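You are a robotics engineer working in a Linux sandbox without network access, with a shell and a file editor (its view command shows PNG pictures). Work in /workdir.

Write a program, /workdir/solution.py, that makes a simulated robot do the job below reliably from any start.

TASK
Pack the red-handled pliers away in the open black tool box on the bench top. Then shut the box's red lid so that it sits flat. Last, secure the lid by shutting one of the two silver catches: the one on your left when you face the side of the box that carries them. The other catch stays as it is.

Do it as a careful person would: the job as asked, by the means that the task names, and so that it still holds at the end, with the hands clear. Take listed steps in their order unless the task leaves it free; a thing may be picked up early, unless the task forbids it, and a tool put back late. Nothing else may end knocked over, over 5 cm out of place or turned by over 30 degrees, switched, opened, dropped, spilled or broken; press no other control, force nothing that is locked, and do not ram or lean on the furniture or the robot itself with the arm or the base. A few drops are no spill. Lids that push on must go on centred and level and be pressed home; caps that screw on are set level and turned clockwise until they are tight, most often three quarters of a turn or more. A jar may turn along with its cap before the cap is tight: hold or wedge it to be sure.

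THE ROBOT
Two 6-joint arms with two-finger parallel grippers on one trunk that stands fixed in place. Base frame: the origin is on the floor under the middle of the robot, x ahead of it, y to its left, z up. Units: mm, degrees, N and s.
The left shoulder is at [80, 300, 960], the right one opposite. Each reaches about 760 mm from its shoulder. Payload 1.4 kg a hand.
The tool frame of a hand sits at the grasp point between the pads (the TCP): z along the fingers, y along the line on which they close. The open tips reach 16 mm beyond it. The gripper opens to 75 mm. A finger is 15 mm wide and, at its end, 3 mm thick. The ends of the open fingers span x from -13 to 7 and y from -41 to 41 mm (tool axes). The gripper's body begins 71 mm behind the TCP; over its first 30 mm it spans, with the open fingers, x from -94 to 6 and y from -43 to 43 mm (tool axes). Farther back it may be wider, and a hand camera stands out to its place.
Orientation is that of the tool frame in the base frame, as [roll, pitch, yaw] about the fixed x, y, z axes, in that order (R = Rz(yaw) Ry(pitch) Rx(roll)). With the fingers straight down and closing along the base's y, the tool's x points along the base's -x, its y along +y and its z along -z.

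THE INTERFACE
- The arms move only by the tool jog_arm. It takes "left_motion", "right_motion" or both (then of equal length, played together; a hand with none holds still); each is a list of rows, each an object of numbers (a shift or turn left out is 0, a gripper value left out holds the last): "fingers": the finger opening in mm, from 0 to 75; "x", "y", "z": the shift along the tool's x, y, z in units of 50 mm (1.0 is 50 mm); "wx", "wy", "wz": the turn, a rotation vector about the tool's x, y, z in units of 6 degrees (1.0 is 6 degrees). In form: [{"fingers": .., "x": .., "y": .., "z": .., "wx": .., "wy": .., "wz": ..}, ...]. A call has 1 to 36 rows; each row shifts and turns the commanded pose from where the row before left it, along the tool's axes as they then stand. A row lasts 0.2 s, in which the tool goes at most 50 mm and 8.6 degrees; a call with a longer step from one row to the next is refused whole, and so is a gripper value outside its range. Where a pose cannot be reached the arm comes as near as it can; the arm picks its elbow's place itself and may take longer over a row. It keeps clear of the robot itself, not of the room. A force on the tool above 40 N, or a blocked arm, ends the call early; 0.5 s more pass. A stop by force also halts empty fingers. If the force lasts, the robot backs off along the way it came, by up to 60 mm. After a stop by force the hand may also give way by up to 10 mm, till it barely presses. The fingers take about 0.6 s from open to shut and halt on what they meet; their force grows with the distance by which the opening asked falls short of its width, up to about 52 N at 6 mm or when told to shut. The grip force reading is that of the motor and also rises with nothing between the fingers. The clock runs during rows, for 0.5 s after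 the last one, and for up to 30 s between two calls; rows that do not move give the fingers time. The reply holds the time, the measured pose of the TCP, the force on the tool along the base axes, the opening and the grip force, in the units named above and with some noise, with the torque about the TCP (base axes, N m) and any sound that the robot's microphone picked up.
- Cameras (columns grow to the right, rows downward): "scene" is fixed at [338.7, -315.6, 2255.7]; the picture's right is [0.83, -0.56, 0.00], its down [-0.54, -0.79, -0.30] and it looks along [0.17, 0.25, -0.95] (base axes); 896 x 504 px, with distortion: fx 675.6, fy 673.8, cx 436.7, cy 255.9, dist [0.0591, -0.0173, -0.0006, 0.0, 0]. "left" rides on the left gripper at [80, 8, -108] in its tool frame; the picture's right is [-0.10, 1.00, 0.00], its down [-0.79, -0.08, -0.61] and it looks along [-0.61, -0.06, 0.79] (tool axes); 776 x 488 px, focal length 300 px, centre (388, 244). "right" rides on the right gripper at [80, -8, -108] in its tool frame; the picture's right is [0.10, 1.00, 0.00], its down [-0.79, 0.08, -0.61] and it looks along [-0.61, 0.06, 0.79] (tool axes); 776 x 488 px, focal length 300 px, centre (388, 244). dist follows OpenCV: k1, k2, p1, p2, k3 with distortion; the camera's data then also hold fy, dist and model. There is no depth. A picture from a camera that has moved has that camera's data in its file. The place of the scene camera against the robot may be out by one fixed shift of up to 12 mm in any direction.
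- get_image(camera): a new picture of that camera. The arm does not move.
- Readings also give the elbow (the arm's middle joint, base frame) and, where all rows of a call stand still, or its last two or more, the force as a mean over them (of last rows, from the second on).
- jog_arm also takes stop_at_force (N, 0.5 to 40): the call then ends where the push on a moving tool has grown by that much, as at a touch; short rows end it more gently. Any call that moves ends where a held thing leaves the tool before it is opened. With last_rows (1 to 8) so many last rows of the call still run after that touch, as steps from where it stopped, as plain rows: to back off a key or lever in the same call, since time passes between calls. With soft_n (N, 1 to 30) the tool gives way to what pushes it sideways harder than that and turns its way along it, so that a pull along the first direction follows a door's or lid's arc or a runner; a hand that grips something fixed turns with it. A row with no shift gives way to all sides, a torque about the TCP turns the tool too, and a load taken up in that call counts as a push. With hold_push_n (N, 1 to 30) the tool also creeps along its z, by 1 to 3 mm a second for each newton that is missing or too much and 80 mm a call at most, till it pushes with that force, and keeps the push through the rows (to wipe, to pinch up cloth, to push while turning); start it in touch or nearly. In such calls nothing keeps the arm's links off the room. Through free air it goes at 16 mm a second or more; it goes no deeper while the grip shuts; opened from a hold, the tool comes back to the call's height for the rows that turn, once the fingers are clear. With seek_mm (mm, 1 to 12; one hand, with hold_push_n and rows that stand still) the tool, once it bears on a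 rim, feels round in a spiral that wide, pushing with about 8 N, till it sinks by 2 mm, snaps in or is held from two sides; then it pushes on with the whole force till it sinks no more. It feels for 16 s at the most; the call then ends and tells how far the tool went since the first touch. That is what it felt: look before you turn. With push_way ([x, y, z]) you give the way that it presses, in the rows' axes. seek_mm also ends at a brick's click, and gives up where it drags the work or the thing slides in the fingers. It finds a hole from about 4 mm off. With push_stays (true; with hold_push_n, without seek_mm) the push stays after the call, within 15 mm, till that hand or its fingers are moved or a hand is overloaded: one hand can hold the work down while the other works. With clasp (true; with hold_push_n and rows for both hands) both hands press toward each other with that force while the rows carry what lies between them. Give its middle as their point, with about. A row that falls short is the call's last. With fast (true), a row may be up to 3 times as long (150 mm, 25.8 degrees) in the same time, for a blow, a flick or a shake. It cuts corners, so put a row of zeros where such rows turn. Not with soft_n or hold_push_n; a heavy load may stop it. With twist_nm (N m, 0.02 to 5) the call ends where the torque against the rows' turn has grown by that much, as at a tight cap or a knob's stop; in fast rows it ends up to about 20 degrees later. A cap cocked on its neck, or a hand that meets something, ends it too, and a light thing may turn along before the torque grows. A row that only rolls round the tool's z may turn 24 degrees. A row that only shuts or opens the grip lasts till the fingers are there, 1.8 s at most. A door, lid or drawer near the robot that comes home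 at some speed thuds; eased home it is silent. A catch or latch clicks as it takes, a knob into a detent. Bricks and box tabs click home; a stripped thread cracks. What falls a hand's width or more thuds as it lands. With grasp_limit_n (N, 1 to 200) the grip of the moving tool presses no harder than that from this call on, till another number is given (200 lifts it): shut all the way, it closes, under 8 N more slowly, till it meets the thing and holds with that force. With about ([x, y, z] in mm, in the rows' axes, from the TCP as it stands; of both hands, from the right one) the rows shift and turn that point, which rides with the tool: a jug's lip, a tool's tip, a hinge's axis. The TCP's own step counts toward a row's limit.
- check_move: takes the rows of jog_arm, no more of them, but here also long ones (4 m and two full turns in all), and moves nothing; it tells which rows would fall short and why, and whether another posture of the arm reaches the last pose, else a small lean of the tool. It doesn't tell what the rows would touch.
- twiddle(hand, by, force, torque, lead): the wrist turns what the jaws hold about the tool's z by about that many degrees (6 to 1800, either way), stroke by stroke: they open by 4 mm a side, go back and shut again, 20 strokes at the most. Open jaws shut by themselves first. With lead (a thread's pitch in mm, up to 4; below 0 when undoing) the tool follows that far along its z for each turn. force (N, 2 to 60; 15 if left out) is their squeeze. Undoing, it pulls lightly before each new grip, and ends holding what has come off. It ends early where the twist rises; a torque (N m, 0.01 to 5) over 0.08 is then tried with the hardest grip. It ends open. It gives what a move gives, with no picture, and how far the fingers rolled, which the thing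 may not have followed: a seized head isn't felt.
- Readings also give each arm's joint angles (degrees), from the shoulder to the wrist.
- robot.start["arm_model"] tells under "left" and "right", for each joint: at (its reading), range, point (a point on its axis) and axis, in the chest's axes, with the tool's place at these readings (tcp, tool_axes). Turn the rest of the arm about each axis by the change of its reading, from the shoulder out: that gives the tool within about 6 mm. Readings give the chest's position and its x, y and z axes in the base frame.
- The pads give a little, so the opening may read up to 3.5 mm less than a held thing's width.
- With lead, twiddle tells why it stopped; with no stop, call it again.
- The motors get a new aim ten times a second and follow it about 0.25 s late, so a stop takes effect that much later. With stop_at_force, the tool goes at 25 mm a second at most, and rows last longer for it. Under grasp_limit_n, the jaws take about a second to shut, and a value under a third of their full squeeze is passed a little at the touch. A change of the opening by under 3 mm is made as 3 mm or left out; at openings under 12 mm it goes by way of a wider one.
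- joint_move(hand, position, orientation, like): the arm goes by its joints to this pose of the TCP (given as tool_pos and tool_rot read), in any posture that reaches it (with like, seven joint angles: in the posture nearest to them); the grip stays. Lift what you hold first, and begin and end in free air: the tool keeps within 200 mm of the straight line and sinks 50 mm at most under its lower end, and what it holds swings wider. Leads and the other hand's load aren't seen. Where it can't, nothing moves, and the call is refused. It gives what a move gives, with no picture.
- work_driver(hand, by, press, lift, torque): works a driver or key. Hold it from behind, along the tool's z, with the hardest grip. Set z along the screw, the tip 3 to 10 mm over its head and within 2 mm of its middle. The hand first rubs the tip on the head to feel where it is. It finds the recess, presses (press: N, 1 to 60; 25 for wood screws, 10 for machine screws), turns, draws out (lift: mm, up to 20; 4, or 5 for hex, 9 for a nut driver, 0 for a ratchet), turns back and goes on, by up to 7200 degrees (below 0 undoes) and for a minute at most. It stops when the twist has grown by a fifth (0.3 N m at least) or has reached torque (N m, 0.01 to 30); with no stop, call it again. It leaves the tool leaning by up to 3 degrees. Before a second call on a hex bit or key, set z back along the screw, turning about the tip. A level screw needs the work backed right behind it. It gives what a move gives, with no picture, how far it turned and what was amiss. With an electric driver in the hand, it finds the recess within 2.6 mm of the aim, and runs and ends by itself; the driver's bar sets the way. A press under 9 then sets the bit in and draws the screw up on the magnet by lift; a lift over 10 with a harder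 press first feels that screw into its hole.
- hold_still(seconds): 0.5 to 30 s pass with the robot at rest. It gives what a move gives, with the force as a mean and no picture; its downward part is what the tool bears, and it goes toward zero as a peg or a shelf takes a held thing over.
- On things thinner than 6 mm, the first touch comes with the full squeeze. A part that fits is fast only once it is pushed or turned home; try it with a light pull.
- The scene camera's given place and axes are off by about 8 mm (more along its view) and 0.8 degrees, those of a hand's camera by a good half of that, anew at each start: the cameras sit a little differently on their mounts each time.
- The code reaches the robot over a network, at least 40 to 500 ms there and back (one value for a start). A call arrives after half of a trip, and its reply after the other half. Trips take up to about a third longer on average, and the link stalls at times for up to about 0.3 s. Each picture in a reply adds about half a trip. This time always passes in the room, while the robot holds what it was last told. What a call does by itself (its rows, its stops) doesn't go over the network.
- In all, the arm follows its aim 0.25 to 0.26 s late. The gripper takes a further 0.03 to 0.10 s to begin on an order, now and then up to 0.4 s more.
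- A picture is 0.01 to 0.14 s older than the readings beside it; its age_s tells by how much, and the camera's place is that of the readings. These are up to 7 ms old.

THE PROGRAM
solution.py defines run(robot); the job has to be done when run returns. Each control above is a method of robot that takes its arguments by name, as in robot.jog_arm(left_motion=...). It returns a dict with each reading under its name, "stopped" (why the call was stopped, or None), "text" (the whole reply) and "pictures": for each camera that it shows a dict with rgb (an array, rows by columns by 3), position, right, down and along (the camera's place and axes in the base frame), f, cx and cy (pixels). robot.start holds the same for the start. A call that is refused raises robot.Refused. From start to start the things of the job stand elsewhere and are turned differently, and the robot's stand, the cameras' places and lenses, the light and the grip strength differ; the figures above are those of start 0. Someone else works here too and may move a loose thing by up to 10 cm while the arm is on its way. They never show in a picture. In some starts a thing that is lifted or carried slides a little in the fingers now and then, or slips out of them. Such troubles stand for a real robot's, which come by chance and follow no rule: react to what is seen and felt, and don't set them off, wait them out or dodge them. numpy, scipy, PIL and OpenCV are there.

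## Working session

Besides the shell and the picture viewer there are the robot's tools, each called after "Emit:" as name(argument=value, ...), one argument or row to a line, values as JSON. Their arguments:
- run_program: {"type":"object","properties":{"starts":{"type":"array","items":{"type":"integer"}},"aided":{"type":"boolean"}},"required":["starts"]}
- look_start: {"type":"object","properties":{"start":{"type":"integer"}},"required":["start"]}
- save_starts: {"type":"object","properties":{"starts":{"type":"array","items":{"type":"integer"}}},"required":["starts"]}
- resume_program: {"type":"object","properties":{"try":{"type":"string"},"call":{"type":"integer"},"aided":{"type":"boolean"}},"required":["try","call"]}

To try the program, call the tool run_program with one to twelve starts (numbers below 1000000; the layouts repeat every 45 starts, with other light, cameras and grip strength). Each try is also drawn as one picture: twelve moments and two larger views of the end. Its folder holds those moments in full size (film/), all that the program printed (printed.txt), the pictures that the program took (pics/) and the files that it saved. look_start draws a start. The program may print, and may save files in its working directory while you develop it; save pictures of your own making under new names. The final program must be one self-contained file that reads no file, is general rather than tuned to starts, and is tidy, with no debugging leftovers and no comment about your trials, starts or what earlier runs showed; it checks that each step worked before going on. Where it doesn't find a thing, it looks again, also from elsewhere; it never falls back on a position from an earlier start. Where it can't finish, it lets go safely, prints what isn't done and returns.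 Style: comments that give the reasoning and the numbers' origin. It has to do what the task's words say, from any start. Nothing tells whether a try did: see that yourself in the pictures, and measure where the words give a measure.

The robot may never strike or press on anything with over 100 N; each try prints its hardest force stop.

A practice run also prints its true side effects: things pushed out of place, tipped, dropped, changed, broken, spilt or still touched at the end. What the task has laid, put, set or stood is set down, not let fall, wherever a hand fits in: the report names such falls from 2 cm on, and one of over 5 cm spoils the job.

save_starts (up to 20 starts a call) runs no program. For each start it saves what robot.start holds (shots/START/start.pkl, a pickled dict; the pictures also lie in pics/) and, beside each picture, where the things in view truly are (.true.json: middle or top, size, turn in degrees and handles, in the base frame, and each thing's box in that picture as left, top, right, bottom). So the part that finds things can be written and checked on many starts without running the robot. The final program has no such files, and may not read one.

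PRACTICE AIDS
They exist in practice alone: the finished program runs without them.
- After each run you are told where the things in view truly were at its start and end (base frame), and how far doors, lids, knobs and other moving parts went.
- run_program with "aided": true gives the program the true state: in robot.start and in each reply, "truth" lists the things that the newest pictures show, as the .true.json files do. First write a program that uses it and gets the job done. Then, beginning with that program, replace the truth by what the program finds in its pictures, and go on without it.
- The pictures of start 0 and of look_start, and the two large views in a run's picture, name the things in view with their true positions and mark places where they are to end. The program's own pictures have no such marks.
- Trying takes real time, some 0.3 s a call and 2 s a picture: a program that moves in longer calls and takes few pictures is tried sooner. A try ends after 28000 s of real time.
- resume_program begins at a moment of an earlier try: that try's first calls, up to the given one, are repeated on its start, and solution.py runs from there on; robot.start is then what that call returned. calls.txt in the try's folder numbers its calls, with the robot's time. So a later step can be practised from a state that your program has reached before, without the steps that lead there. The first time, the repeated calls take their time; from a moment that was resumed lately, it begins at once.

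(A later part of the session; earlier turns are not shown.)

```bash
cd /workdir && ls && wc -l src/*.py && cat src/1_geom.py
```

```text
build.sh
dev
pics
runs
shots
show.sh
solution.py
src
start0
summ.py
summ2.py
  285 src/1_geom.py
  251 src/2_vision.py
  205 src/3_rig.py
  135 src/4_sight.py
  125 src/5_moves.py
  236 src/6_pliers.py
  213 src/7_lid.py
 1450 total
import itertools

import cv2
import numpy as np
from scipy import ndimage
from scipy.spatial.transform import Rotation


class Trouble(Exception):
    """A step cannot be finished; the text says what is wrong."""


# ---------------------------------------------------------------- geometry
# Poses are 4 x 4 matrices in mm, angles are degrees. All of these helpers take
# stacks of values, so that a planner can judge thousands of poses at once.

def shift(x=0.0, y=0.0, z=0.0):
    xyz = np.stack(np.broadcast_arrays(x, y, z), -1)
    pose = np.tile(np.eye(4), xyz.shape[:-1] + (1, 1))
    pose[..., :3, 3] = xyz
    return pose


def turn(axis, degrees):
    angle = np.radians(degrees)
    j, k = {'x': (1, 2), 'y': (2, 0), 'z': (0, 1)}[axis]
    pose = np.tile(np.eye(4), np.shape(angle) + (1, 1))
    pose[..., j, j] = pose[..., k, k] = np.cos(angle)
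    pose[..., k, j], pose[..., j, k] = np.sin(angle), -np.sin(angle)
    return pose


def displacement(d):
    """The pose for six numbers: a shift and a rotation vector."""
    d = np.asarray(d, float)
    pose = shift(d[..., 0], d[..., 1], d[..., 2])
    rotation = Rotation.from_rotvec(d[..., 3:].reshape(-1, 3), degrees=True)
    pose[..., :3, :3] = rotation.as_matrix().reshape(d.shape[:-1] + (3, 3))
    return pose


def difference(a, b):
    """The displacement that leads from pose a to pose b, in a's axes."""
    step = inverse(a) @ b
    return np.concatenate([step[..., :3, 3], Rotation.from_matrix(step[..., :3, :3]).as_rotvec(degrees=True)], -1)


def inverse(pose):
    return np.linalg.inv(pose)


def carry(pose, points):
    """Points (n x 3) of a frame, as seen from outside that frame."""
    return np.asarray(points) @ np.swapaxes(pose[..., :3, :3], -1, -2) + pose[..., None, :3, 3]


def length(v):
    return np.linalg.norm(v, axis=-1)


def unit(v):
    return v / (length(v)[..., None] + 1e-9)


def least(*values):
    return np.min(np.broadcast_arrays(*values), axis=0)


def slopes(function, x, step=0.05):
    """Numerical derivatives of a function, one for each entry of x, in the last axis."""
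    base = function(x)
    return np.stack([(function(x + e) - base) / step for e in np.eye(len(x)) * step], -1)


def maximise(score, low, high, count=250, rounds=10):
    """Search a box of parameters: sample it, then resample ever closer round the best."""
    rng = np.random.default_rng(0)
    low, high = np.array(low, float), np.array(high, float)
    x = np.vstack([(low + high) / 2, rng.uniform(low, high, (count * 5, len(low)))])
    value = np.concatenate([score(part) for part in np.array_split(x, 5)])
    for i in range(rounds):
        best = np.argsort(-value)[:16]
        spread = 0.12 * 0.7 ** i * (high - low) * rng.normal(size=(count, len(low)))
        new = np.clip(x[rng.choice(best, count)] + spread, low, high)
        x, value = np.vstack([x[best], new]), np.concatenate([value[best], score(new)])
    return x[value.argmax()], value.max()


# ---------------------------------------------------------------- the arms
# Link lengths and joint ranges are those of robot.start["arm_model"], without
# its idle third entry. The left arm is the mirror image of the right one.

SIDE = {'left': 1, 'right': -1}
OTHER = {'left': 'right', 'right': 'left'}
JOINT_LOW = np.array([-148, -88, 2, -88, 2, -118.0])
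JOINT_HIGH = np.array([173, 118, 175, 88, 178, 118.0])
UPPER_ARM, FOREARM, FOREARM_ANGLE = 264.0, np.hypot(245, 60), np.degrees(np.arctan2(60, 245))
WRIST_TO_TCP = shift(44, 0, 166.3)
STIFFNESS = np.array([80, 80, 80, 10, 10, 10.0])    # N m/rad, from the joints' give under a known push
OPEN = 75.0
DOWN = turn('y', 180)                               # fingers down, camera toward the robot
TIP, TIP_RADIUS = shift(z=11), 5.0                  # the shut fingers' end, taken as a ball


def links(hand, q):
    """The frames of the forearm's end, the wrist and the tool for joint angles q."""
    q, s = np.moveaxis(np.asarray(q, float), -1, 0), -SIDE[hand]
    forearm = (shift(60, 300 * SIDE[hand], 960) @ turn('z', s * q[0]) @ shift(x=20) @ turn('y', q[1])
               @ shift(z=UPPER_ARM) @ turn('y', q[2] - 90) @ shift(245, 0, 60))
    wrist = forearm @ turn('y', q[3] + 90) @ shift(z=74)
    return forearm, wrist, wrist @ turn('x', s * (q[4] - 90)) @ turn('z', s * q[5]) @ WRIST_TO_TCP


def tool_pose(hand, q):
    return links(hand, q)[2]


def joints(hand, tool):
    """Joint angles for a tool pose, and the room left to the arm's limits (about mm; below 0: none)."""
    s = -SIDE[hand]
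    wrist = shift(-60, -300 * SIDE[hand], -960) @ tool @ inverse(WRIST_TO_TCP)
    heading = np.degrees(np.arctan2(wrist[..., 1, 3], wrist[..., 0, 3]))
    wrist = turn('z', -heading) @ wrist
    pitch = np.arctan2(wrist[..., 0, 2], wrist[..., 2, 2])
    rest = turn('y', -np.degrees(pitch)) @ wrist
    ahead, up = wrist[..., 0, 3] - 20 - 74 * np.sin(pitch), wrist[..., 2, 3] - 74 * np.cos(pitch)
    span = np.hypot(ahead, up)
    bend = np.arccos(np.clip((span ** 2 - UPPER_ARM ** 2 - FOREARM ** 2) / (2 * UPPER_ARM * FOREARM), -1, 1))
    q2 = np.degrees(np.arctan2(ahead, up) - np.arctan2(FOREARM * np.sin(bend), UPPER_ARM + FOREARM * np.cos(bend)))
    q3 = np.degrees(bend) + FOREARM_ANGLE
    q4 = (np.degrees(pitch) - q2 - q3 + 180) % 360 - 180
    q5 = 90 + s * np.degrees(np.arctan2(-rest[..., 1, 2], rest[..., 2, 2]))
    q6 = s * np.degrees(np.arctan2(-rest[..., 0, 1], rest[..., 0, 0]))
    q = np.stack([s * heading, q2, q3, q4, q5, q6], -1)
    # The last 5 mm of stretch already leave the elbow 16 degrees of bend.
    return q, least(4 * (UPPER_ARM + FOREARM - span), joint_room(q))


def joint_room(q):
    """A degree counts as 3 mm; 3 degrees are kept for the joints' unknown offsets."""
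    return 3 * (np.minimum(q - JOINT_LOW, JOINT_HIGH - q).min(-1) - 3)


def give(hand, q, force):
    """How far beyond q the soft joints must be aimed for the TCP to push with this force."""
    here, there = tool_pose(hand, q)[..., None, :3, 3], tool_pose(hand, np.asarray(q)[..., None, :] + 0.05 * np.eye(6))[..., :3, 3]
    return np.degrees((there - here) @ force / (1000 * np.radians(0.05)) / STIFFNESS)


def hand_parts(hand, opening):
    """The hand as convex groups of balls (x, y, z, radius), from its data sheet and its side views."""
    sections = [(13, -6, 4, 4), (0, -10, 4, 6), (-15, -22, 3, 9), (-30, -40, 1, 13), (-45, -60, -2, 18), (-60, -76, -6, 24)]
    fingers = [[(x, side * (opening + thick) / 2, z, thick / 2)
                for z, back, front, thick in sections for x in np.linspace(back, front, 2 if z > -20 else 3)]
               for side in (-1, 1)]
    rail = [(x, y, -80, 14) for x in (-80, -44, -8) for y in (-36, 0, 36)]
    motors = [(-44, 0, z, 32) for z in (-112, -145, -178)] + [(-82, 0, -100, 16)]
    camera = [(86, 8 * SIDE[hand], -116, 18)] + [(x, 6 * SIDE[hand], -115, 7) for x in (10, 35, 58)]
    return [np.array(part, float) for part in fingers + [rail, motors, camera]]


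WRIST_BALLS = np.array([(-58, 0, 0, 34), (-80, 0, 0, 34), (0, 0, -74, 42), (-40, 0, -45, 28)], float)
FOREARM_BALLS = np.array([(-x, 0, 0, 36) for x in (50, 100, 150, 200, 250)], float)
# Which of an arm's balls count, where part of the hand is meant to touch something.
BEYOND_TIPS, BEYOND_FINGERS = np.r_[6:15, 21:56], np.r_[30:56]


def arm_parts(hand, q, opening):
    """The arm as convex groups of balls in the base frame: (centres, radii) for each group."""
    forearm, wrist, tool = links(hand, q)
    groups = [(tool, part) for part in hand_parts(hand, opening)] + [(wrist, WRIST_BALLS), (forearm, FOREARM_BALLS)]
    return [(carry(frame, part[:, :3]), part[:, 3]) for frame, part in groups]


def arm_balls(hand, q, opening, load=None):
    """All balls of an arm, and after them those of the pliers if it holds them in the pose load."""
    centres, radii = zip(*arm_parts(hand, q, opening), *([] if load is None else [pliers_balls(tool_pose(hand, q) @ load)]))
    return np.concatenate(centres, -2), np.concatenate(radii)


# ---------------------------------------------------------------- the things
# Sizes were measured in calibrated pictures. The box's frame has its origin on the
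# bench under its middle, x along the box away from the robot and y toward the hinge.

BENCH, BENCH_EDGE = 859.0, 530.0                    # its top, and the farthest that its front edge lies
BOX_FLOOR, RIM, LID_TOP = 3.0, 123.0, 178.0
HINGE, LID_OPEN = (106.0, RIM), 105.0
# The catches are on the -y side. Facing that side one looks along +y, with -x on one's left.
LEFT_CATCH, RIGHT_CATCH, CATCH_OPEN = -112.0, 112.0, 90.0


def lid_frame(angle):
    """Carries points of the shut lid to where they are at this opening angle."""
    return shift(0, *HINGE) @ turn('x', -angle) @ inverse(shift(0, *HINGE))


def catch_frame(x, angle):
    """Origin on the pivot; the plate runs 70 mm along z, with its outer face at y = -15."""
    return shift(x, -108, 91) @ turn('x', angle)


# The pliers' frame has x toward the head, y across the handles, and its origin at their middle.
PLIERS_HEIGHT, PIVOT = 8.0, 46.0                    # of that origin, when they lie flat; the rivet's x
PLIERS_WEIGHT = np.array([0, 0, 2.0])               # N, going by the arm's sag
PLIERS_BALLS = np.array([(x, side * y, 0, 7) for side in (-1, 1) for x, y in
                         ((-80, 20), (-58, 21), (-36, 20), (-14, 19), (8, 15), (34, 6), (56, 5), (79, 1))], float)


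def spread_out(points, spread):
    """Where points of the shut pliers are when the handles stand open by this angle."""
    x, y = points[:, 0] - PIVOT, points[:, 1]
    angle = np.radians(np.asarray(spread)[..., None] / 2) * np.sign(x * y)
    return np.stack([PIVOT + x * np.cos(angle) - y * np.sin(angle), x * np.sin(angle) + y * np.cos(angle), points[:, 2] + 0 * angle], -1)


def pliers_balls(pose, spread=0.0):
    return carry(pose, spread_out(PLIERS_BALLS[:, :3], spread)), PLIERS_BALLS[:, 3]


def pliers_width(x, spread=0.0):
    return np.interp(x, [-86, -40, -10, 12, 32, 70, 86], [53, 54, 50, 44, 24, 24, 13]) + np.abs(x - PIVOT) * np.radians(spread)


# ---------------------------------------------------------------- clearance
# An obstacle is a block: (frame, low corner, high corner).

def block_distance(points, frame, low, high):
    low, high = np.array(low, np.float32), np.array(high, np.float32)
    local = carry(inverse(frame).astype(np.float32), points)
    x, y, z = (np.abs(local[..., i] - (low[i] + high[i]) / 2) - (high[i] - low[i]) / 2 for i in range(3))
    outside = np.sqrt(np.maximum(x, 0) ** 2 + np.maximum(y, 0) ** 2 + np.maximum(z, 0) ** 2)
    return outside + np.minimum(np.maximum(np.maximum(x, y), z), 0)


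def clearance(balls, blocks, which=slice(None)):
    centres, radii = balls[0][..., which, :].astype(np.float32), balls[1][which]
    return least(*[(block_distance(centres, *block) - radii).min(-1) for block in blocks])


def gap(balls, others):
    a, b = balls[0].astype(np.float32), others[0].astype(np.float32)
    square = (a * a).sum(-1)[..., None] + (b * b).sum(-1)[..., None, :] - 2 * a @ np.swapaxes(b, -1, -2)
    return (np.sqrt(np.maximum(square, 0)) - (balls[1][:, None] + others[1]).astype(np.float32)).min((-1, -2))


def bench_block(layer=0):
    return [(np.eye(4), (470, -1200, 700), (1300, 1200, BENCH + layer))]


def room_blocks(box):
    """The robot's trunk and mast, and room kept free for what else stands on the bench."""
    base = np.eye(4)
    return [(base, (-150, -450, 0), (150, 450, 890)), (base, (-150, -60, 0), (40, 60, 2000)),
            (base, (870, -1200, BENCH), (1300, 1200, 1120)), (base, (380, 590, BENCH), (900, 1200, 1010)),
            (base, (470, -1200, BENCH), (900, -680, 1120)), (box, (-260, 104, 0), (400, 600, 62))]


def body_blocks(box):
    return [(box, (-200, -104, 0), (-196, 104, RIM)), (box, (196, -104, 0), (200, 104, RIM)),
            (box, (-200, -104, 0), (200, -100, RIM)), (box, (-200, 100, 0), (200, 104, RIM))]


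def solid_box(box):
    return [(box, (-200, -104, 0), (200, 104, RIM))]


def lid_block(box, angle):
    return [(box @ lid_frame(angle), (-200, -104, RIM), (200, 104, LID_TOP))]


def lid_fittings(box, angle):
    """The carry bar, and the keepers and lip on the lid's free edge."""
    frame = box @ lid_frame(angle)
    return [(frame, (-76, -8, LID_TOP), (76, 8, 220)), (frame, (-132, -120, RIM), (132, -104, RIM + 16))]


def catch_block(box, x, angle=CATCH_OPEN):
    return [(box @ catch_frame(x, angle), (-18, -15, 0), (18, 1, 70))]


def arm_blocks(hand, q):
    forearm, wrist, tool = links(hand, q)
    return [(tool, (-30, -45, -30), (8, 45, 16)), (tool, (-94, -62, -100), (8, 62, -30)),
            (tool, (-76, -32, -210), (-12, 32, -100)), (tool, (0, -26, -134), (104, 26, -98)),
            (wrist, (-114, -40, -116), (42, 40, 34)), (forearm, (-290, -40, -60), (40, 40, 40))]
```

```bash
cd /workdir && cat src/3_rig.py src/5_moves.py
```

```text
# ---------------------------------------------------------------- what the robot knows
# The fingertips lie up to 20 mm from where the motors read them, and the cameras are not
# quite where they are said to be. One Kalman filter therefore estimates, from every picture,
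# the places of the things together with the joints' offsets and the cameras' errors.

BOX, PLIERS, SCENE = slice(0, 3), slice(3, 6), slice(6, 12)
OFFSETS = {'left': slice(12, 18), 'right': slice(24, 30)}
MOUNT = {'left': slice(18, 24), 'right': slice(30, 36)}
OFFSET_SPREAD = np.array([0.7, 0.8, 1.0, 2.2, 2.2, 2.2])    # adds up to the stated 2 to 6 degrees at the hand
MOUNT_SPREAD = np.array([4.5, 4.5, 7, 0.45, 0.45, 0.45])    # a good half of the scene camera's stated errors
SCENE_SPREAD = np.array([10, 10, 14, 0.7, 0.7, 0.7])
FRICTION = np.array([0.15, 0.42, 0.38, 0.42, 0.3, 0.27])    # a little under the degrees by which each joint trails


def lying(place, height):
    """The pose of a thing that lies at place = (x, y, yaw)."""
    place = np.asarray(place, float)
    return shift(place[..., 0], place[..., 1], height) @ turn('z', place[..., 2])


def box_pose(x):
    return lying(x[BOX], BENCH)


class Belief:
    def __init__(self, x, covariance):
        self.x, self.covariance = x, covariance

    def reset(self, part, value, spread):
        """A belief in which this part is known only so roughly, as after a thing was moved."""
        x, covariance = self.x.copy(), self.covariance.copy()
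        x[part] = value
        covariance[part, :] = covariance[:, part] = 0
        covariance[part, part] = np.diag(np.square(spread))
        return Belief(x, covariance)

    def loosen(self, part, spread):
        """A belief in which this part may have drifted by so much."""
        covariance = self.covariance.copy()
        covariance[part, part] += np.diag(np.square(spread))
        return Belief(self.x, covariance)

    def observe(self, view, outline, relative, slack, width, screens=(), bend=lambda d, points: points):
        """Match an outline whose pose in the camera's frame is relative(x), give or take slack (mm, degrees).

        A seventh parameter is left to bend it. Returns the match and the belief that follows from it."""
        expected = relative(self.x)
        slope = slopes(lambda x: difference(expected, relative(x)), self.x)
        root = np.linalg.cholesky(slope @ self.covariance @ slope.T + np.diag(np.repeat(slack, 3) ** 2))
        match = Match(view, outline, lambda d: expected @ displacement(d[..., :6] @ root.T), bend, 7, width, screens)
        gain = self.covariance @ slope.T @ np.linalg.inv(root).T
        learnt = np.eye(6) - np.linalg.inv(np.eye(7) + match.information)[:6, :6]
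        return match, Belief(self.x + gain @ match.d[:6], self.covariance - gain @ learnt @ gain.T)


class Rig:
    """The robot, moved and read in true coordinates as far as the belief knows them."""

    def __init__(self, robot):
        self.robot, self.reading, self.clicked = robot, robot.start, False
        arm = np.r_[OFFSET_SPREAD, MOUNT_SPREAD]
        self.belief = Belief(np.zeros(36), np.diag(np.r_[np.ones(6), SCENE_SPREAD, arm, arm] ** 2))
        self.mount = {hand: inverse(self.read_pose(hand)) @ given_pose(robot.start['pictures'][hand]) for hand in SIDE}
        self.command = {hand: self.read_angles(hand) for hand in SIDE}
        self.lag = {hand: np.zeros(6) for hand in SIDE}
        self.bias = {hand: np.zeros(6) for hand in SIDE}
        self.load = {hand: None for hand in SIDE}   # the pliers' pose in the tool's frame, while it holds them

    def read_pose(self, hand):
        pose = shift(*self.reading[hand + '_tool_pos'])
        pose[:3, :3] = Rotation.from_euler('xyz', self.reading[hand + '_tool_rot'], degrees=True).as_matrix()
        return pose

    def read_angles(self, hand):
        """From the tool's pose, which is read more finely than the joints are."""
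        return joints(hand, self.read_pose(hand))[0]

    def angles(self, hand):
        return self.read_angles(hand) + self.belief.x[OFFSETS[hand]]

    def tool(self, hand):
        return tool_pose(hand, self.angles(hand))

    def opening(self, hand):
        return self.reading[hand + '_width']

    def picture(self, camera):
        """A new view, and the camera's pose as a function of the filter's state."""
        view = View(self.robot.get_image(camera=camera)['pictures'][camera])
        if camera == 'scene':
            def pose(x):
                return view.given @ displacement(x[SCENE])
        else:
            q = joints(camera, view.given @ inverse(self.mount[camera]))[0]

            def pose(x):
                return tool_pose(camera, q + x[OFFSETS[camera]]) @ self.mount[camera] @ displacement(x[MOUNT[camera]])
        view.pose, view.pose_for = pose(self.belief.x), pose
        for hand in SIDE:
            for centres, radii in arm_parts(hand, self.angles(hand), self.opening(hand))[:4 if hand == camera else None]:
                view.hide_balls(centres, radii, 6)
        if camera in SIDE:      # the fingers' square roots, which loom large so near the lens
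            width = self.opening(camera) / 2 + 27
            view.hide(carry(self.tool(camera), corners((-40, -width, -72), (6, width, -62))), 6)
        return view

    def learn_mount(self, hand, views):
        """The fingers stand still in their camera's pictures, and stay dark where all else is bright at times."""
        view = View(self.robot.start['pictures'][hand])
        view.maps = np.min([view.maps] + [v.maps for v in views], 0)
        match, belief = self.belief.observe(view, fingers_outline(self.opening(hand)),
                                            lambda x: inverse(self.mount[hand] @ displacement(x[MOUNT[hand]])), (0.4, 0.1), 2)
        if match.share > 0.8:
            self.belief = belief
        return match.share > 0.8

    def jog(self, motions, **options):
        """Play rows, given for each hand that moves; False if the robot stopped short."""
        self.reading = self.robot.jog_arm(**{hand + '_motion': rows for hand, rows in motions.items()}, **options)
        self.clicked = self.clicked or 'click' in self.reading['text'].partition('heard:')[2]
        for hand in SIDE:       # a stop leaves both aims where the tools have got to
            if self.reading['stopped'] or hand + ' hand out of reach' in self.reading['text']:
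                self.lose_aim(hand)
        return not self.reading['stopped'] and 'out of reach' not in self.reading['text']

    def lose_aim(self, hand):
        self.command[hand], self.lag[hand], self.bias[hand] = self.read_angles(hand), np.zeros(6), np.zeros(6)

    def grip(self, hand, opening, force=200):
        self.jog({hand: [{'fingers': float(opening)}, {}, {}]}, grasp_limit_n=force)
        return self.opening(hand)

    def aim(self, hand, commands, pace=30):
        """Lead the motors through these joint angles at so many mm a row; False if the robot stopped short."""
        commands = np.vstack([self.command[hand], np.clip(commands, JOINT_LOW, JOINT_HIGH)])
        fine = resample(commands, np.linspace(0, 1, 20 * len(commands)))
        poses = tool_pose(hand, fine)
        steps = difference(poses[:-1], poses[1:])
        cost = np.r_[0, np.cumsum(np.maximum(length(steps[:, :3]) / pace, length(steps[:, 3:]) / min(7, pace / 3)) + 1e-9)]
        count = int(cost[-1]) + 2
        marks = np.r_[0, np.linspace(0.4 / count, 1 - 0.4 / count, count), 1] * cost[-1]    # short first and last rows
        rows = rows_through(hand, resample(fine, np.interp(marks, cost, np.linspace(0, 1, len(fine))))) + [{}]
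        # The offsets change a little with the posture.
        self.belief = self.belief.loosen(OFFSETS[hand], OFFSET_SPREAD * np.sqrt(cost[-1] * pace / 60000))
        for first in range(0, len(rows), 36):
            if not self.jog({hand: rows[first:first + 36]}):
                return False
        self.command[hand] = commands[-1]
        return True

    def squeeze(self, forces):
        """Hands that already touch something push harder by these forces, and ease off again.

        It is all one call, so that the pushes rise and fall together and none outlasts it."""
        shares = np.r_[np.linspace(0, 1, 7), 1, np.linspace(1, 0, 7)][:, None]
        return self.jog({hand: rows_through(hand, self.command[hand] + shares * give(hand, self.angles(hand), force))
                         for hand, force in forces.items()})

    def follow(self, hand, path, pace=30, push=(0, 0, 0)):
        """Go through these true joint angles, leading each joint by its friction; push is a force (N) at each."""
        commands, last = [], self.angles(hand)
        for q, force in zip(path, np.broadcast_to(push + PLIERS_WEIGHT * (self.load[hand] is not None), (len(path), 3))):
            self.lag[hand] = np.clip(self.lag[hand] + 3 * (q - last), -FRICTION, FRICTION)
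            commands.append(q - self.belief.x[OFFSETS[hand]] + self.bias[hand] + self.lag[hand]
                            + (give(hand, q, force) if force.any() else 0))
            last = q
        return self.aim(hand, commands, pace)

    def settle(self, hand, tool, tolerance=2.0):
        """In free air, work off what the soft joints are short of the place they were last sent to."""
        for _ in range(4):
            miss = tool[:3, 3] - self.tool(hand)[:3, 3]
            if length(miss) < tolerance:
                break
            # The elbow sticks and then jumps by a degree, so the other joints do most of it.
            slope = slopes(lambda q: tool_pose(hand, q)[:3, 3], self.angles(hand))
            shares = slope.T * np.array([1, 1, 0.4, 3, 3, 0])[:, None]
            step = 0.9 * shares @ np.linalg.solve(slope @ shares + np.eye(3), miss)
            lag = np.clip(self.lag[hand] + 3 * step, -FRICTION, FRICTION)
            command = self.command[hand] + step + lag - self.lag[hand]
            self.bias[hand], self.lag[hand] = self.bias[hand] + step, lag
            self.aim(hand, [command], 8)

    def line(self, hand, tool, pace=10, push=(0, 0, 0)):
        """Straight to a pose."""
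        here = self.tool(hand)
        poses = here @ displacement(np.linspace(0, 1, 9)[1:, None] * difference(here, tool))
        return self.follow(hand, joints(hand, poses)[0], pace, push)

    def place(self, hand, tool, tolerance=2.0):
        """Straight to a pose in free air, and exactly."""
        self.line(hand, tool)
        self.settle(hand, tool, tolerance)


def resample(points, shares):
    return np.stack([np.interp(shares, np.linspace(0, 1, len(points)), column) for column in points.T], -1)


def rows_through(hand, commands):
    poses = tool_pose(hand, commands)
    steps = difference(poses[:-1], poses[1:]) / (50, 50, 50, 6, 6, 6)
    return [dict(zip(('x', 'y', 'z', 'wx', 'wy', 'wz'), step.tolist())) for step in steps]


# ---------------------------------------------------------------- moving about

def pointing(place, heading, tilt, roll=0.0):
    """A tool pose whose fingers lean from straight down toward a heading."""
    return shift(*np.moveaxis(place, -1, 0)) @ turn('z', heading) @ turn('y', -np.asarray(tilt)) @ DOWN @ turn('z', roll)


def bearing(hand, place):
    """The heading from a shoulder to a place."""
    return np.degrees(np.arctan2(place[..., 1] - 300 * SIDE[hand], place[..., 0] - 60))


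def resting(hand):
    """Drawn back from the bench, out of the other arm's way and the scene camera's."""
    return pointing(np.array([270, 340.0 * SIDE[hand], 1010]), 10 * SIDE[hand], 10)


class Mover(Sight):
    """Plans and drives collision-free moves."""

    def obstacles(self, hand):
        """All that a hand passes at a distance: flat things on the bench count as a 20 mm layer."""
        return (bench_block(20) + room_blocks(self.box) + self.box_blocks()
                + arm_blocks(OTHER[hand], self.angles(OTHER[hand])))

    def balls(self, hand, q):
        return arm_balls(hand, q, self.opening(hand), self.load[hand])

    def over_bench(self, hand, q):
        """How far in from the bench's edge the carried pliers are: should they slip out, they must not reach the floor."""
        return np.inf if self.load[hand] is None else (tool_pose(hand, q) @ self.load[hand])[..., 0, 3] - BENCH_EDGE

    def route(self, hand, goal, blocks):
        """A path of joint angles: straight, or bent as little as keeps 35 mm clear (less near its ends)."""
        start, t = self.angles(hand), np.linspace(0, 1, 21)[:, None]

        def path(bends):
            return start + t * (goal - start) + 3 * t * (1 - t) * ((1 - t) * bends[..., None, :6] + t * bends[..., None, 6:])

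        def room(bends):
            q = path(bends)
            return least(clearance(self.balls(hand, q), blocks), 35 + joint_room(q), 20 + self.over_bench(hand, q) / 3)

        bends = np.zeros(12)
        straight = room(bends)
        wanted = least(35, straight[0] - 2 + 120 * t[:, 0], straight[-1] - 2 + 120 * t[::-1, 0])
        if (straight < wanted).any():
            reach = np.tile([50, 70, 70, 70, 50, 50], 2)
            bends, _ = maximise(lambda b: np.minimum((room(b) - wanted).min(-1), 0) - 0.06 * length(b), -reach, reach, 120, 12)
            if (room(bends) < np.minimum(wanted - 2, 15)).any():
                raise Trouble('the %s arm has no clear way' % hand)
        return path(bends)

    def travel(self, hand, tool, pace=35, blocks=None):
        """Through free air to a pose."""
        path = self.route(hand, joints(hand, tool)[0], blocks or self.obstacles(hand))
        # In free air the tool rests within a centimetre of its aim. If not, the aim was changed by a stop.
        if length((self.read_pose(hand) - tool_pose(hand, self.command[hand]))[:3, 3]) > 20:
            self.lose_aim(hand)
        self.bias[hand] = np.zeros(6)
        return self.follow(hand, path[1:], pace)

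    def park(self, hand):
        if length(self.tool(hand)[:3, 3] - resting(hand)[:3, 3]) > 40:
            self.travel(hand, resting(hand))

    def view_from(self, hand, target, eye, roll=0.0):
        """Look at a point from as near to eye as is safe, so that it shows above the fingers in the picture."""
        blocks = self.obstacles(hand)

        def score(q):
            camera = tool_pose(hand, q) @ self.mount[hand]
            sight = unit(carry(inverse(camera), [target])[..., 0, :])
            room = clearance(self.balls(hand, q), blocks)
            return (4 * np.minimum(room - 50, 0) - length(camera[..., :3, 3] - eye)
                    - 400 * length(sight - unit(np.array([0, -0.36, 1]))) - 0.5 * np.abs(q[..., 5] - roll))

        q, _ = maximise(score, (-60, -30, 35, -70, 25, -100), (75, 90, 150, 75, 155, 100), 150)
        self.travel(hand, tool_pose(hand, q))
        return self.look(hand)

    def find_box(self):
        self.look('scene')
        for hand in SIDE:       # straight up and back is free, wherever the box is
            self.line(hand, shift(x=-20, z=110) @ self.tool(hand), 25)
        for _ in range(3):
            if self.look('scene').has_box:
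                return
            for hand in SIDE:
                self.line(hand, resting(hand), 25)
                if self.look(hand).has_box:
                    return
        raise Trouble('the tool box was not found')

    def survey(self):
        """Look the scene over afresh, with both arms out of the picture."""
        for hand in SIDE:
            self.park(hand)
        self.belief = self.belief.loosen(BOX, (8, 8, 2))
        return self.look('scene')

    def calibrate(self, hand):
        """Views of the box from several sides, with the wrist turned differently, give the joints' offsets."""
        self.grip(hand, OPEN)
        middle, side = carry(self.box, [(-40, 40, 110)])[0], SIDE[hand]
        eyes = [(340, 260 * side, 1200), (400, middle[1] + 80 * side, 1260), (480, middle[1] + 400 * side, 1180)]
        before, views = self.belief, []
        for round_ in range(3):
            views += [self.view_from(hand, middle, np.add(eye, (-40 * round_, 0, 40 * round_)), roll * (-1) ** round_)
                      for eye, roll in zip(eyes, (0, 40, -40))]
            # Go through them again, the clearest first, so that no doubtful one misleads the rest.
            self.belief = before
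            mounted, left = self.learn_mount(hand, views), list(views)
            while left:
                tries = [self.match_box(view, self.belief) + (view,) for view in left]
                match, belief, view = max(tries, key=lambda t: t[0].found * t[0].share ** 3)
                if match.found < 40 or match.share < 0.6:
                    break
                self.belief = belief
                left.remove(view)
            if len(views) - len(left) >= 3 and (mounted or round_ == 2):
                return
        raise Trouble("the %s hand's camera does not find the tool box" % hand)
```

```bash
cd /workdir && cat src/6_pliers.py
```

```text
# ---------------------------------------------------------------- picking up the pliers

PAD = shift(-2, 0, 9)       # where the pads meet the pliers while the fingertips stand on the bench
HANDLES, JAWS = -32.0, 58.0
ENOUGH_ROOM = 12.0          # twice the error with which a hand is placed
# A grasp is (x, heading, tilt, lean): the fingers close across the pliers at x, and slant along them by tilt.
# Between these places the pliers taper and slip out. A sideways lean gains reach, but lifts one fingertip.
GRASPS = np.array([(x, heading, tilt, lean) for x, most in ((HANDLES - 14, 4), (HANDLES + 6, 4), (JAWS, 10))
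                   for heading, tilt, lean in itertools.product((0, 180), (0, 12, 24, 32, 38, 43), (0, -most, most))], float)


def grasp(x, heading, tilt, lean=0.0):
    """The tool in the pliers' frame."""
    return shift(x) @ turn('x', lean) @ turn('z', heading) @ turn('y', -tilt) @ DOWN @ inverse(PAD)


def grasp_opening(x, spread):
    return np.minimum(pliers_width(x, spread) + 26, OPEN)


def hover(tool):
    """The fingertips some 25 mm above anything flat, and a little drawn back, which saves reach."""
    return shift(z=26) @ tool @ shift(z=-16)


def hold(arms, hand):
    """Whether the hand still has the pliers: they are nowhere thinner than 12 mm."""
    if arms.grip(hand, 0) < 9:
        arms.load[hand] = None
    return arms.load[hand] is not None


def touch_down(arms, hand, tool):
    """From just above, until the fingertips bear lightly on what is under them."""
    arms.line(hand, tool, 8)
    arms.load[hand] = None
    arms.follow(hand, [arms.angles(hand)], 8, (0, 0, -2.5))


def rate_grasps(arms, pliers, spread):
    """The room that each of GRASPS leaves, and its merit. A tilt near 38 degrees also suits the box."""
    x, _, tilt, lean = GRASPS.T
    tool, spread = pliers[..., None, :, :] @ grasp(*GRASPS.T), np.asarray(spread)[..., None]
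    opening, blocks = grasp_opening(x, spread), room_blocks(arms.box) + arms.box_blocks()
    rooms = [2.5 * (opening - pliers_width(x, spread)) - 25]
    for pose in (tool, hover(tool)):
        q, room = joints('right', pose)
        balls = arm_balls('right', q, OPEN)
        rooms += [room, clearance(balls, blocks), 8 + clearance(balls, bench_block(14), BEYOND_FINGERS)]
    tips = least(*[arms.free_room((tool @ shift(0, side * (opening / 2 + 2), 9))[..., :3, 3]) for side in (-1, 1)])
    room = least(*rooms, 3 + np.maximum(tips, 0))
    return room, np.minimum(room, 24) - 0.08 * np.abs(tilt - 38) - 0.4 * np.abs(lean)


def still_there(arms):
    """A last close look. It refines the pliers' place, unless someone has moved them altogether."""
    before = pliers_balls(arms.pliers, arms.spread)[0]
    return arms.find_pliers(arms.look('right')) and length(pliers_balls(arms.pliers, arms.spread)[0] - before).max() < 22


def pick_up(arms, plan):
    arms.grip('right', grasp_opening(plan[0], arms.spread))
    arms.travel('right', hover(arms.pliers @ grasp(*plan)))
    if not still_there(arms):
        return False
    tool = arms.pliers @ grasp(*plan)
    arms.place('right', hover(tool), 2.5)
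    touch_down(arms, 'right', tool)
    if abs(arms.grip('right', 0) - pliers_width(plan[0])) < 6:
        arms.load['right'], arms.spread = inverse(grasp(*plan[:3])), 0.0
    else:
        arms.grip('right', grasp_opening(plan[0], arms.spread))
    arms.line('right', hover(tool))
    return arms.load['right'] is not None and hold(arms, 'right')


# ---------------------------------------------------------------- drawing the pliers within reach
# Far off, the hand can only close crosswise to the arm. Pliers that lie otherwise, or are hemmed in,
# are first swung round with the shut fingertips. A push from outside also shuts their handles.

SWINGS = np.array(list(itertools.product((-1, 1), (-66, -46, -22, 8, 36, 60), (20, 40, 65, 95))), float)    # side, x, mm
POSTURES = np.array(list(itertools.product((0, -35, 35), (0, 25, 40, 48, 54, 60), (0, -50, 50, -90, 90))), float)


def swung(pliers, swing, share):
    """The pliers after this share of a push square on their side. A thing that slides on a table turns about the
    point r^2 / d beyond its centre of friction (x = 10), where d is the push's lever and r its support's radius."""
    side, x, distance = np.moveaxis(swing, -1, 0)
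    centre = 10 - 52 ** 2 / (x - 10)
    return pliers @ shift(centre) @ turn('z', -side * np.degrees(share * distance / (x - centre))) @ shift(-centre)


def hook(pliers, spread, swing, posture, share):
    """The tool at this share of a swing; at 0 it is still clear of the pliers."""
    (side, x, _), (veer, tilt, roll) = np.moveaxis(swing, -1, 0), np.moveaxis(posture, -1, 0)
    start, now = pliers @ shift(x), swung(pliers, swing, share)
    heading = bearing('right', start[..., :3, 3]) + veer
    # Fingers that slant across the pliers meet them before their tips do.
    fingers = pointing(np.zeros(3), heading, tilt)[..., :3, 2]
    slant = np.maximum(side * (fingers * now[..., :3, 1]).sum(-1) / -fingers[..., 2], 0)
    aside = pliers_width(x) / 2 + 4 + 10 * slant if share else pliers_width(x, spread) / 2 + 13 + 6 * slant
    return pointing((now @ shift(x, side * aside, TIP_RADIUS - PLIERS_HEIGHT))[..., :3, 3], heading, tilt, roll) @ inverse(TIP)


def plan_swing(arms):
    """The swing that leaves the best grasp, or comes nearest to one, and shoves the pliers against nothing."""
    blocks, rooms = room_blocks(arms.box) + arms.box_blocks(), []
    tools = [hook(arms.pliers, arms.spread, SWINGS[:, None], POSTURES, share) for share in (0, 0.5, 1)]
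    for tool in tools + [hover(tools[0])]:
        q, room = joints('right', tool)
        balls = arm_balls('right', q, 0)
        rooms += [room, clearance(balls, blocks), 8 + clearance(balls, bench_block(16), BEYOND_FINGERS)]
    room = least(*rooms)
    landing = arms.free_room((tools[0] @ TIP)[..., :3, 3])
    ease = 4 * np.minimum(room - 16, 0) + 3 * np.minimum(landing - 12, 0) - np.abs(POSTURES) @ (0.03, 0.05, 0.01)

    poses = np.stack([swung(arms.pliers, SWINGS, share) for share in np.linspace(0, 1, 7)])
    centres, radii = pliers_balls(poses)
    intrusion = np.maximum(0, -least((arms.free_room(centres) - radii - 3).min(-1), poses[..., 0, 3] - BENCH_EDGE - 45,
                                     clearance((centres, radii), solid_box(arms.box)) - 12))
    merit = rate_grasps(arms, poses[-1], arms.spread * (SWINGS[:, 1] > 0))[1].max(-1)
    gain = merit - 6 * np.sqrt(np.maximum(ENOUGH_ROOM - merit, 0)) - 0.8 * np.minimum(merit, 0)
    value = (gain - 3 * (intrusion.max(0) - intrusion[0]) - 0.04 * SWINGS[:, 2])[:, None] + ease
    value[room < 4] = -np.inf
    swing, posture = np.unravel_index(value.argmax(), value.shape)
    return (SWINGS[swing], POSTURES[posture]) if np.isfinite(value.max()) else None


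def nudge(arms, plan):
    def tool(share):
        return hook(arms.pliers, arms.spread, *plan, share)

    arms.grip('right', 0)
    arms.travel('right', hover(tool(0)))
    arms.settle('right', hover(tool(0)), 3)
    touch_down(arms, 'right', tool(0))
    level = shift(z=(arms.tool('right') - tool(0))[2, 3].clip(-6, 6))
    arms.follow('right', [joints('right', level @ tool(share))[0] for share in np.linspace(0.1, 1, 10)], 8, (0, 0, -2.5))
    arms.follow('right', [arms.angles('right')], 8)
    arms.line('right', hover(arms.tool('right')))
    after = swung(arms.pliers, plan[0], 1)
    arms.belief = arms.belief.reset(PLIERS, (*after[:2, 3], np.degrees(np.arctan2(after[1, 0], after[0, 0]))), (15, 15, 10))


# ---------------------------------------------------------------- into the box

def plan_lay(arms, hand, load):
    """Joint angles at which this hand has the pliers on the box's floor, and the room that they leave."""
    blocks, floor = room_blocks(arms.box) + arms.box_blocks(), bench_block(BOX_FLOOR)
    opening = grasp_opening(inverse(load)[0, 3], 0) - 8

    def lowered(plan):
        x, y, veer, tilt, roll = np.moveaxis(plan, -1, 0)
        place = (arms.box @ shift(x, y))[..., :3, 3]
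        tool = pointing(place, bearing(hand, place) + veer, tilt, roll)
        lowest = least(*[(centres[..., 2] - radii).min(-1) for centres, radii in
                         (pliers_balls(tool @ load), (carry(tool, [(0, side * (opening / 2 - 7), 11) for side in (-1, 1)]), TIP_RADIUS))])
        return shift(z=BENCH + BOX_FLOOR - lowest) @ tool

    def rate(plan):
        tool = lowered(plan)
        q, room = joints(hand, tool)
        balls = arm_balls(hand, q, opening, load)
        fall = (tool @ load @ shift(12))[..., 2, 3] - BENCH - BOX_FLOOR - PLIERS_HEIGHT
        return least(room + 2, clearance(balls, blocks), 12 + clearance(balls, floor, BEYOND_FINGERS), 24) - 0.2 * fall - 2 * np.maximum(fall - 16, 0)

    plan, room = maximise(rate, (-70, -50, -35, 30, -60), (30, 50, 35, 62, 60), 250, 12)
    return joints(hand, lowered(plan))[0], room


def plan_descent(arms, hand, bottom):
    """A path of joint angles from above the box's rim down to the angles bottom."""
    blocks, t = room_blocks(arms.box) + arms.box_blocks(), np.linspace(1, 0, 9)[:, None]

    def score(top):
        q = bottom + t[:-1] * (top[:, None] - bottom)
        balls = arms.balls(hand, q)
        rising = clearance(balls, bench_block(BOX_FLOOR)) + 30 - 110 * t[:-1, 0]
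        on_the_way = least(clearance(balls, blocks) + 5 - 15 * t[:-1, 0], rising, joint_room(q), arms.over_bench(hand, q)).min(-1)
        above = clearance(arms.balls(hand, top), solid_box(arms.box))
        return least(on_the_way, above - 5, 2 * (top[:, 2] - 20), 25) - 0.02 * length(top - bottom)

    top, room = maximise(score, bottom - (15, 50, 15, 60, 25, 25), bottom + (15, 0, 50, 30, 25, 25), 150, 12)
    return bottom + t * (top - bottom), room


def lay_in_box(arms, hand):
    for _ in range(3):      # planned anew if the box has been moved meanwhile
        planned = arms.box
        path, _ = plan_descent(arms, hand, plan_lay(arms, hand, arms.load[hand])[0])
        arms.travel(hand, tool_pose(hand, path[0]), 25)
        if not hold(arms, hand):
            return
        arms.look(hand)
        if length((arms.box - planned)[:3, 3]) < 12:
            break
    tools = arms.box @ inverse(planned) @ tool_pose(hand, path)
    path, opening = joints(hand, tools)[0], min(arms.opening(hand) + 18, OPEN)
    arms.place(hand, tools[0], 4)
    if arms.follow(hand, path[1:-1], 12):
        touch_down(arms, hand, tools[-1])
        # In a slack grip the pliers turn and sink till they lie flat, however they have slid on the way.
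        arms.grip(hand, 0, 2)
    elif hold(arms, hand):
        arms.follow(hand, path[np.argmin(length(path - arms.angles(hand)))::-1], 12)
        raise Trouble('the hand does not get down into the box')
    arms.grip(hand, opening)
    arms.follow(hand, path[min(np.argmin(length(path - arms.angles(hand))), len(path) - 2)::-1], 12)


# ---------------------------------------------------------------- from hand to hand
# The pliers lie within the right arm's reach only, but often only the left arm reaches the box's floor.

def plan_handover(arms):
    """The right arm's angles, the left hand's grasp (x, heading, tilt), the pliers' face that it comes from, and the room."""
    load, x = arms.load['right'], JAWS if inverse(arms.load['right'])[0, 3] < 0 else HANDLES
    blocks = bench_block(20) + room_blocks(arms.box) + arms.box_blocks() + solid_box(arms.box)
    plans = []
    for face in (0, 180):
        heading = (face + (180 if inverse(load)[0, 0] < 0 else 0)) % 360

        def score(q):
            giver = tool_pose('right', q)
            taker = giver @ load @ turn('x', face) @ grasp(x, heading, 38)
            rooms = [arms.over_bench('right', q) - 25]
            for giver_back, taker_back in ((0, 70), (0, -5), (60, -5)):
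                (right, right_room), (left, left_room) = joints('right', giver @ shift(z=-giver_back)), joints('left', taker @ shift(z=-taker_back))
                balls = arm_balls('right', right, OPEN, load if taker_back > 0 else None), arm_balls('left', left, OPEN)
                rooms += [right_room - 10, left_room - 10, gap(*balls), clearance(balls[0], blocks) - 10, clearance(balls[1], blocks) - 10]
            return least(*rooms, 30) - 0.02 * (giver[:, 2, 3] - 1050)

        q, room = maximise(score, (-60, -10, 30, -80, 10, -110), (10, 80, 140, 80, 170, 110), 120, 12)
        plans.append((q, (x, heading, 38), face, room))
    return plans
```

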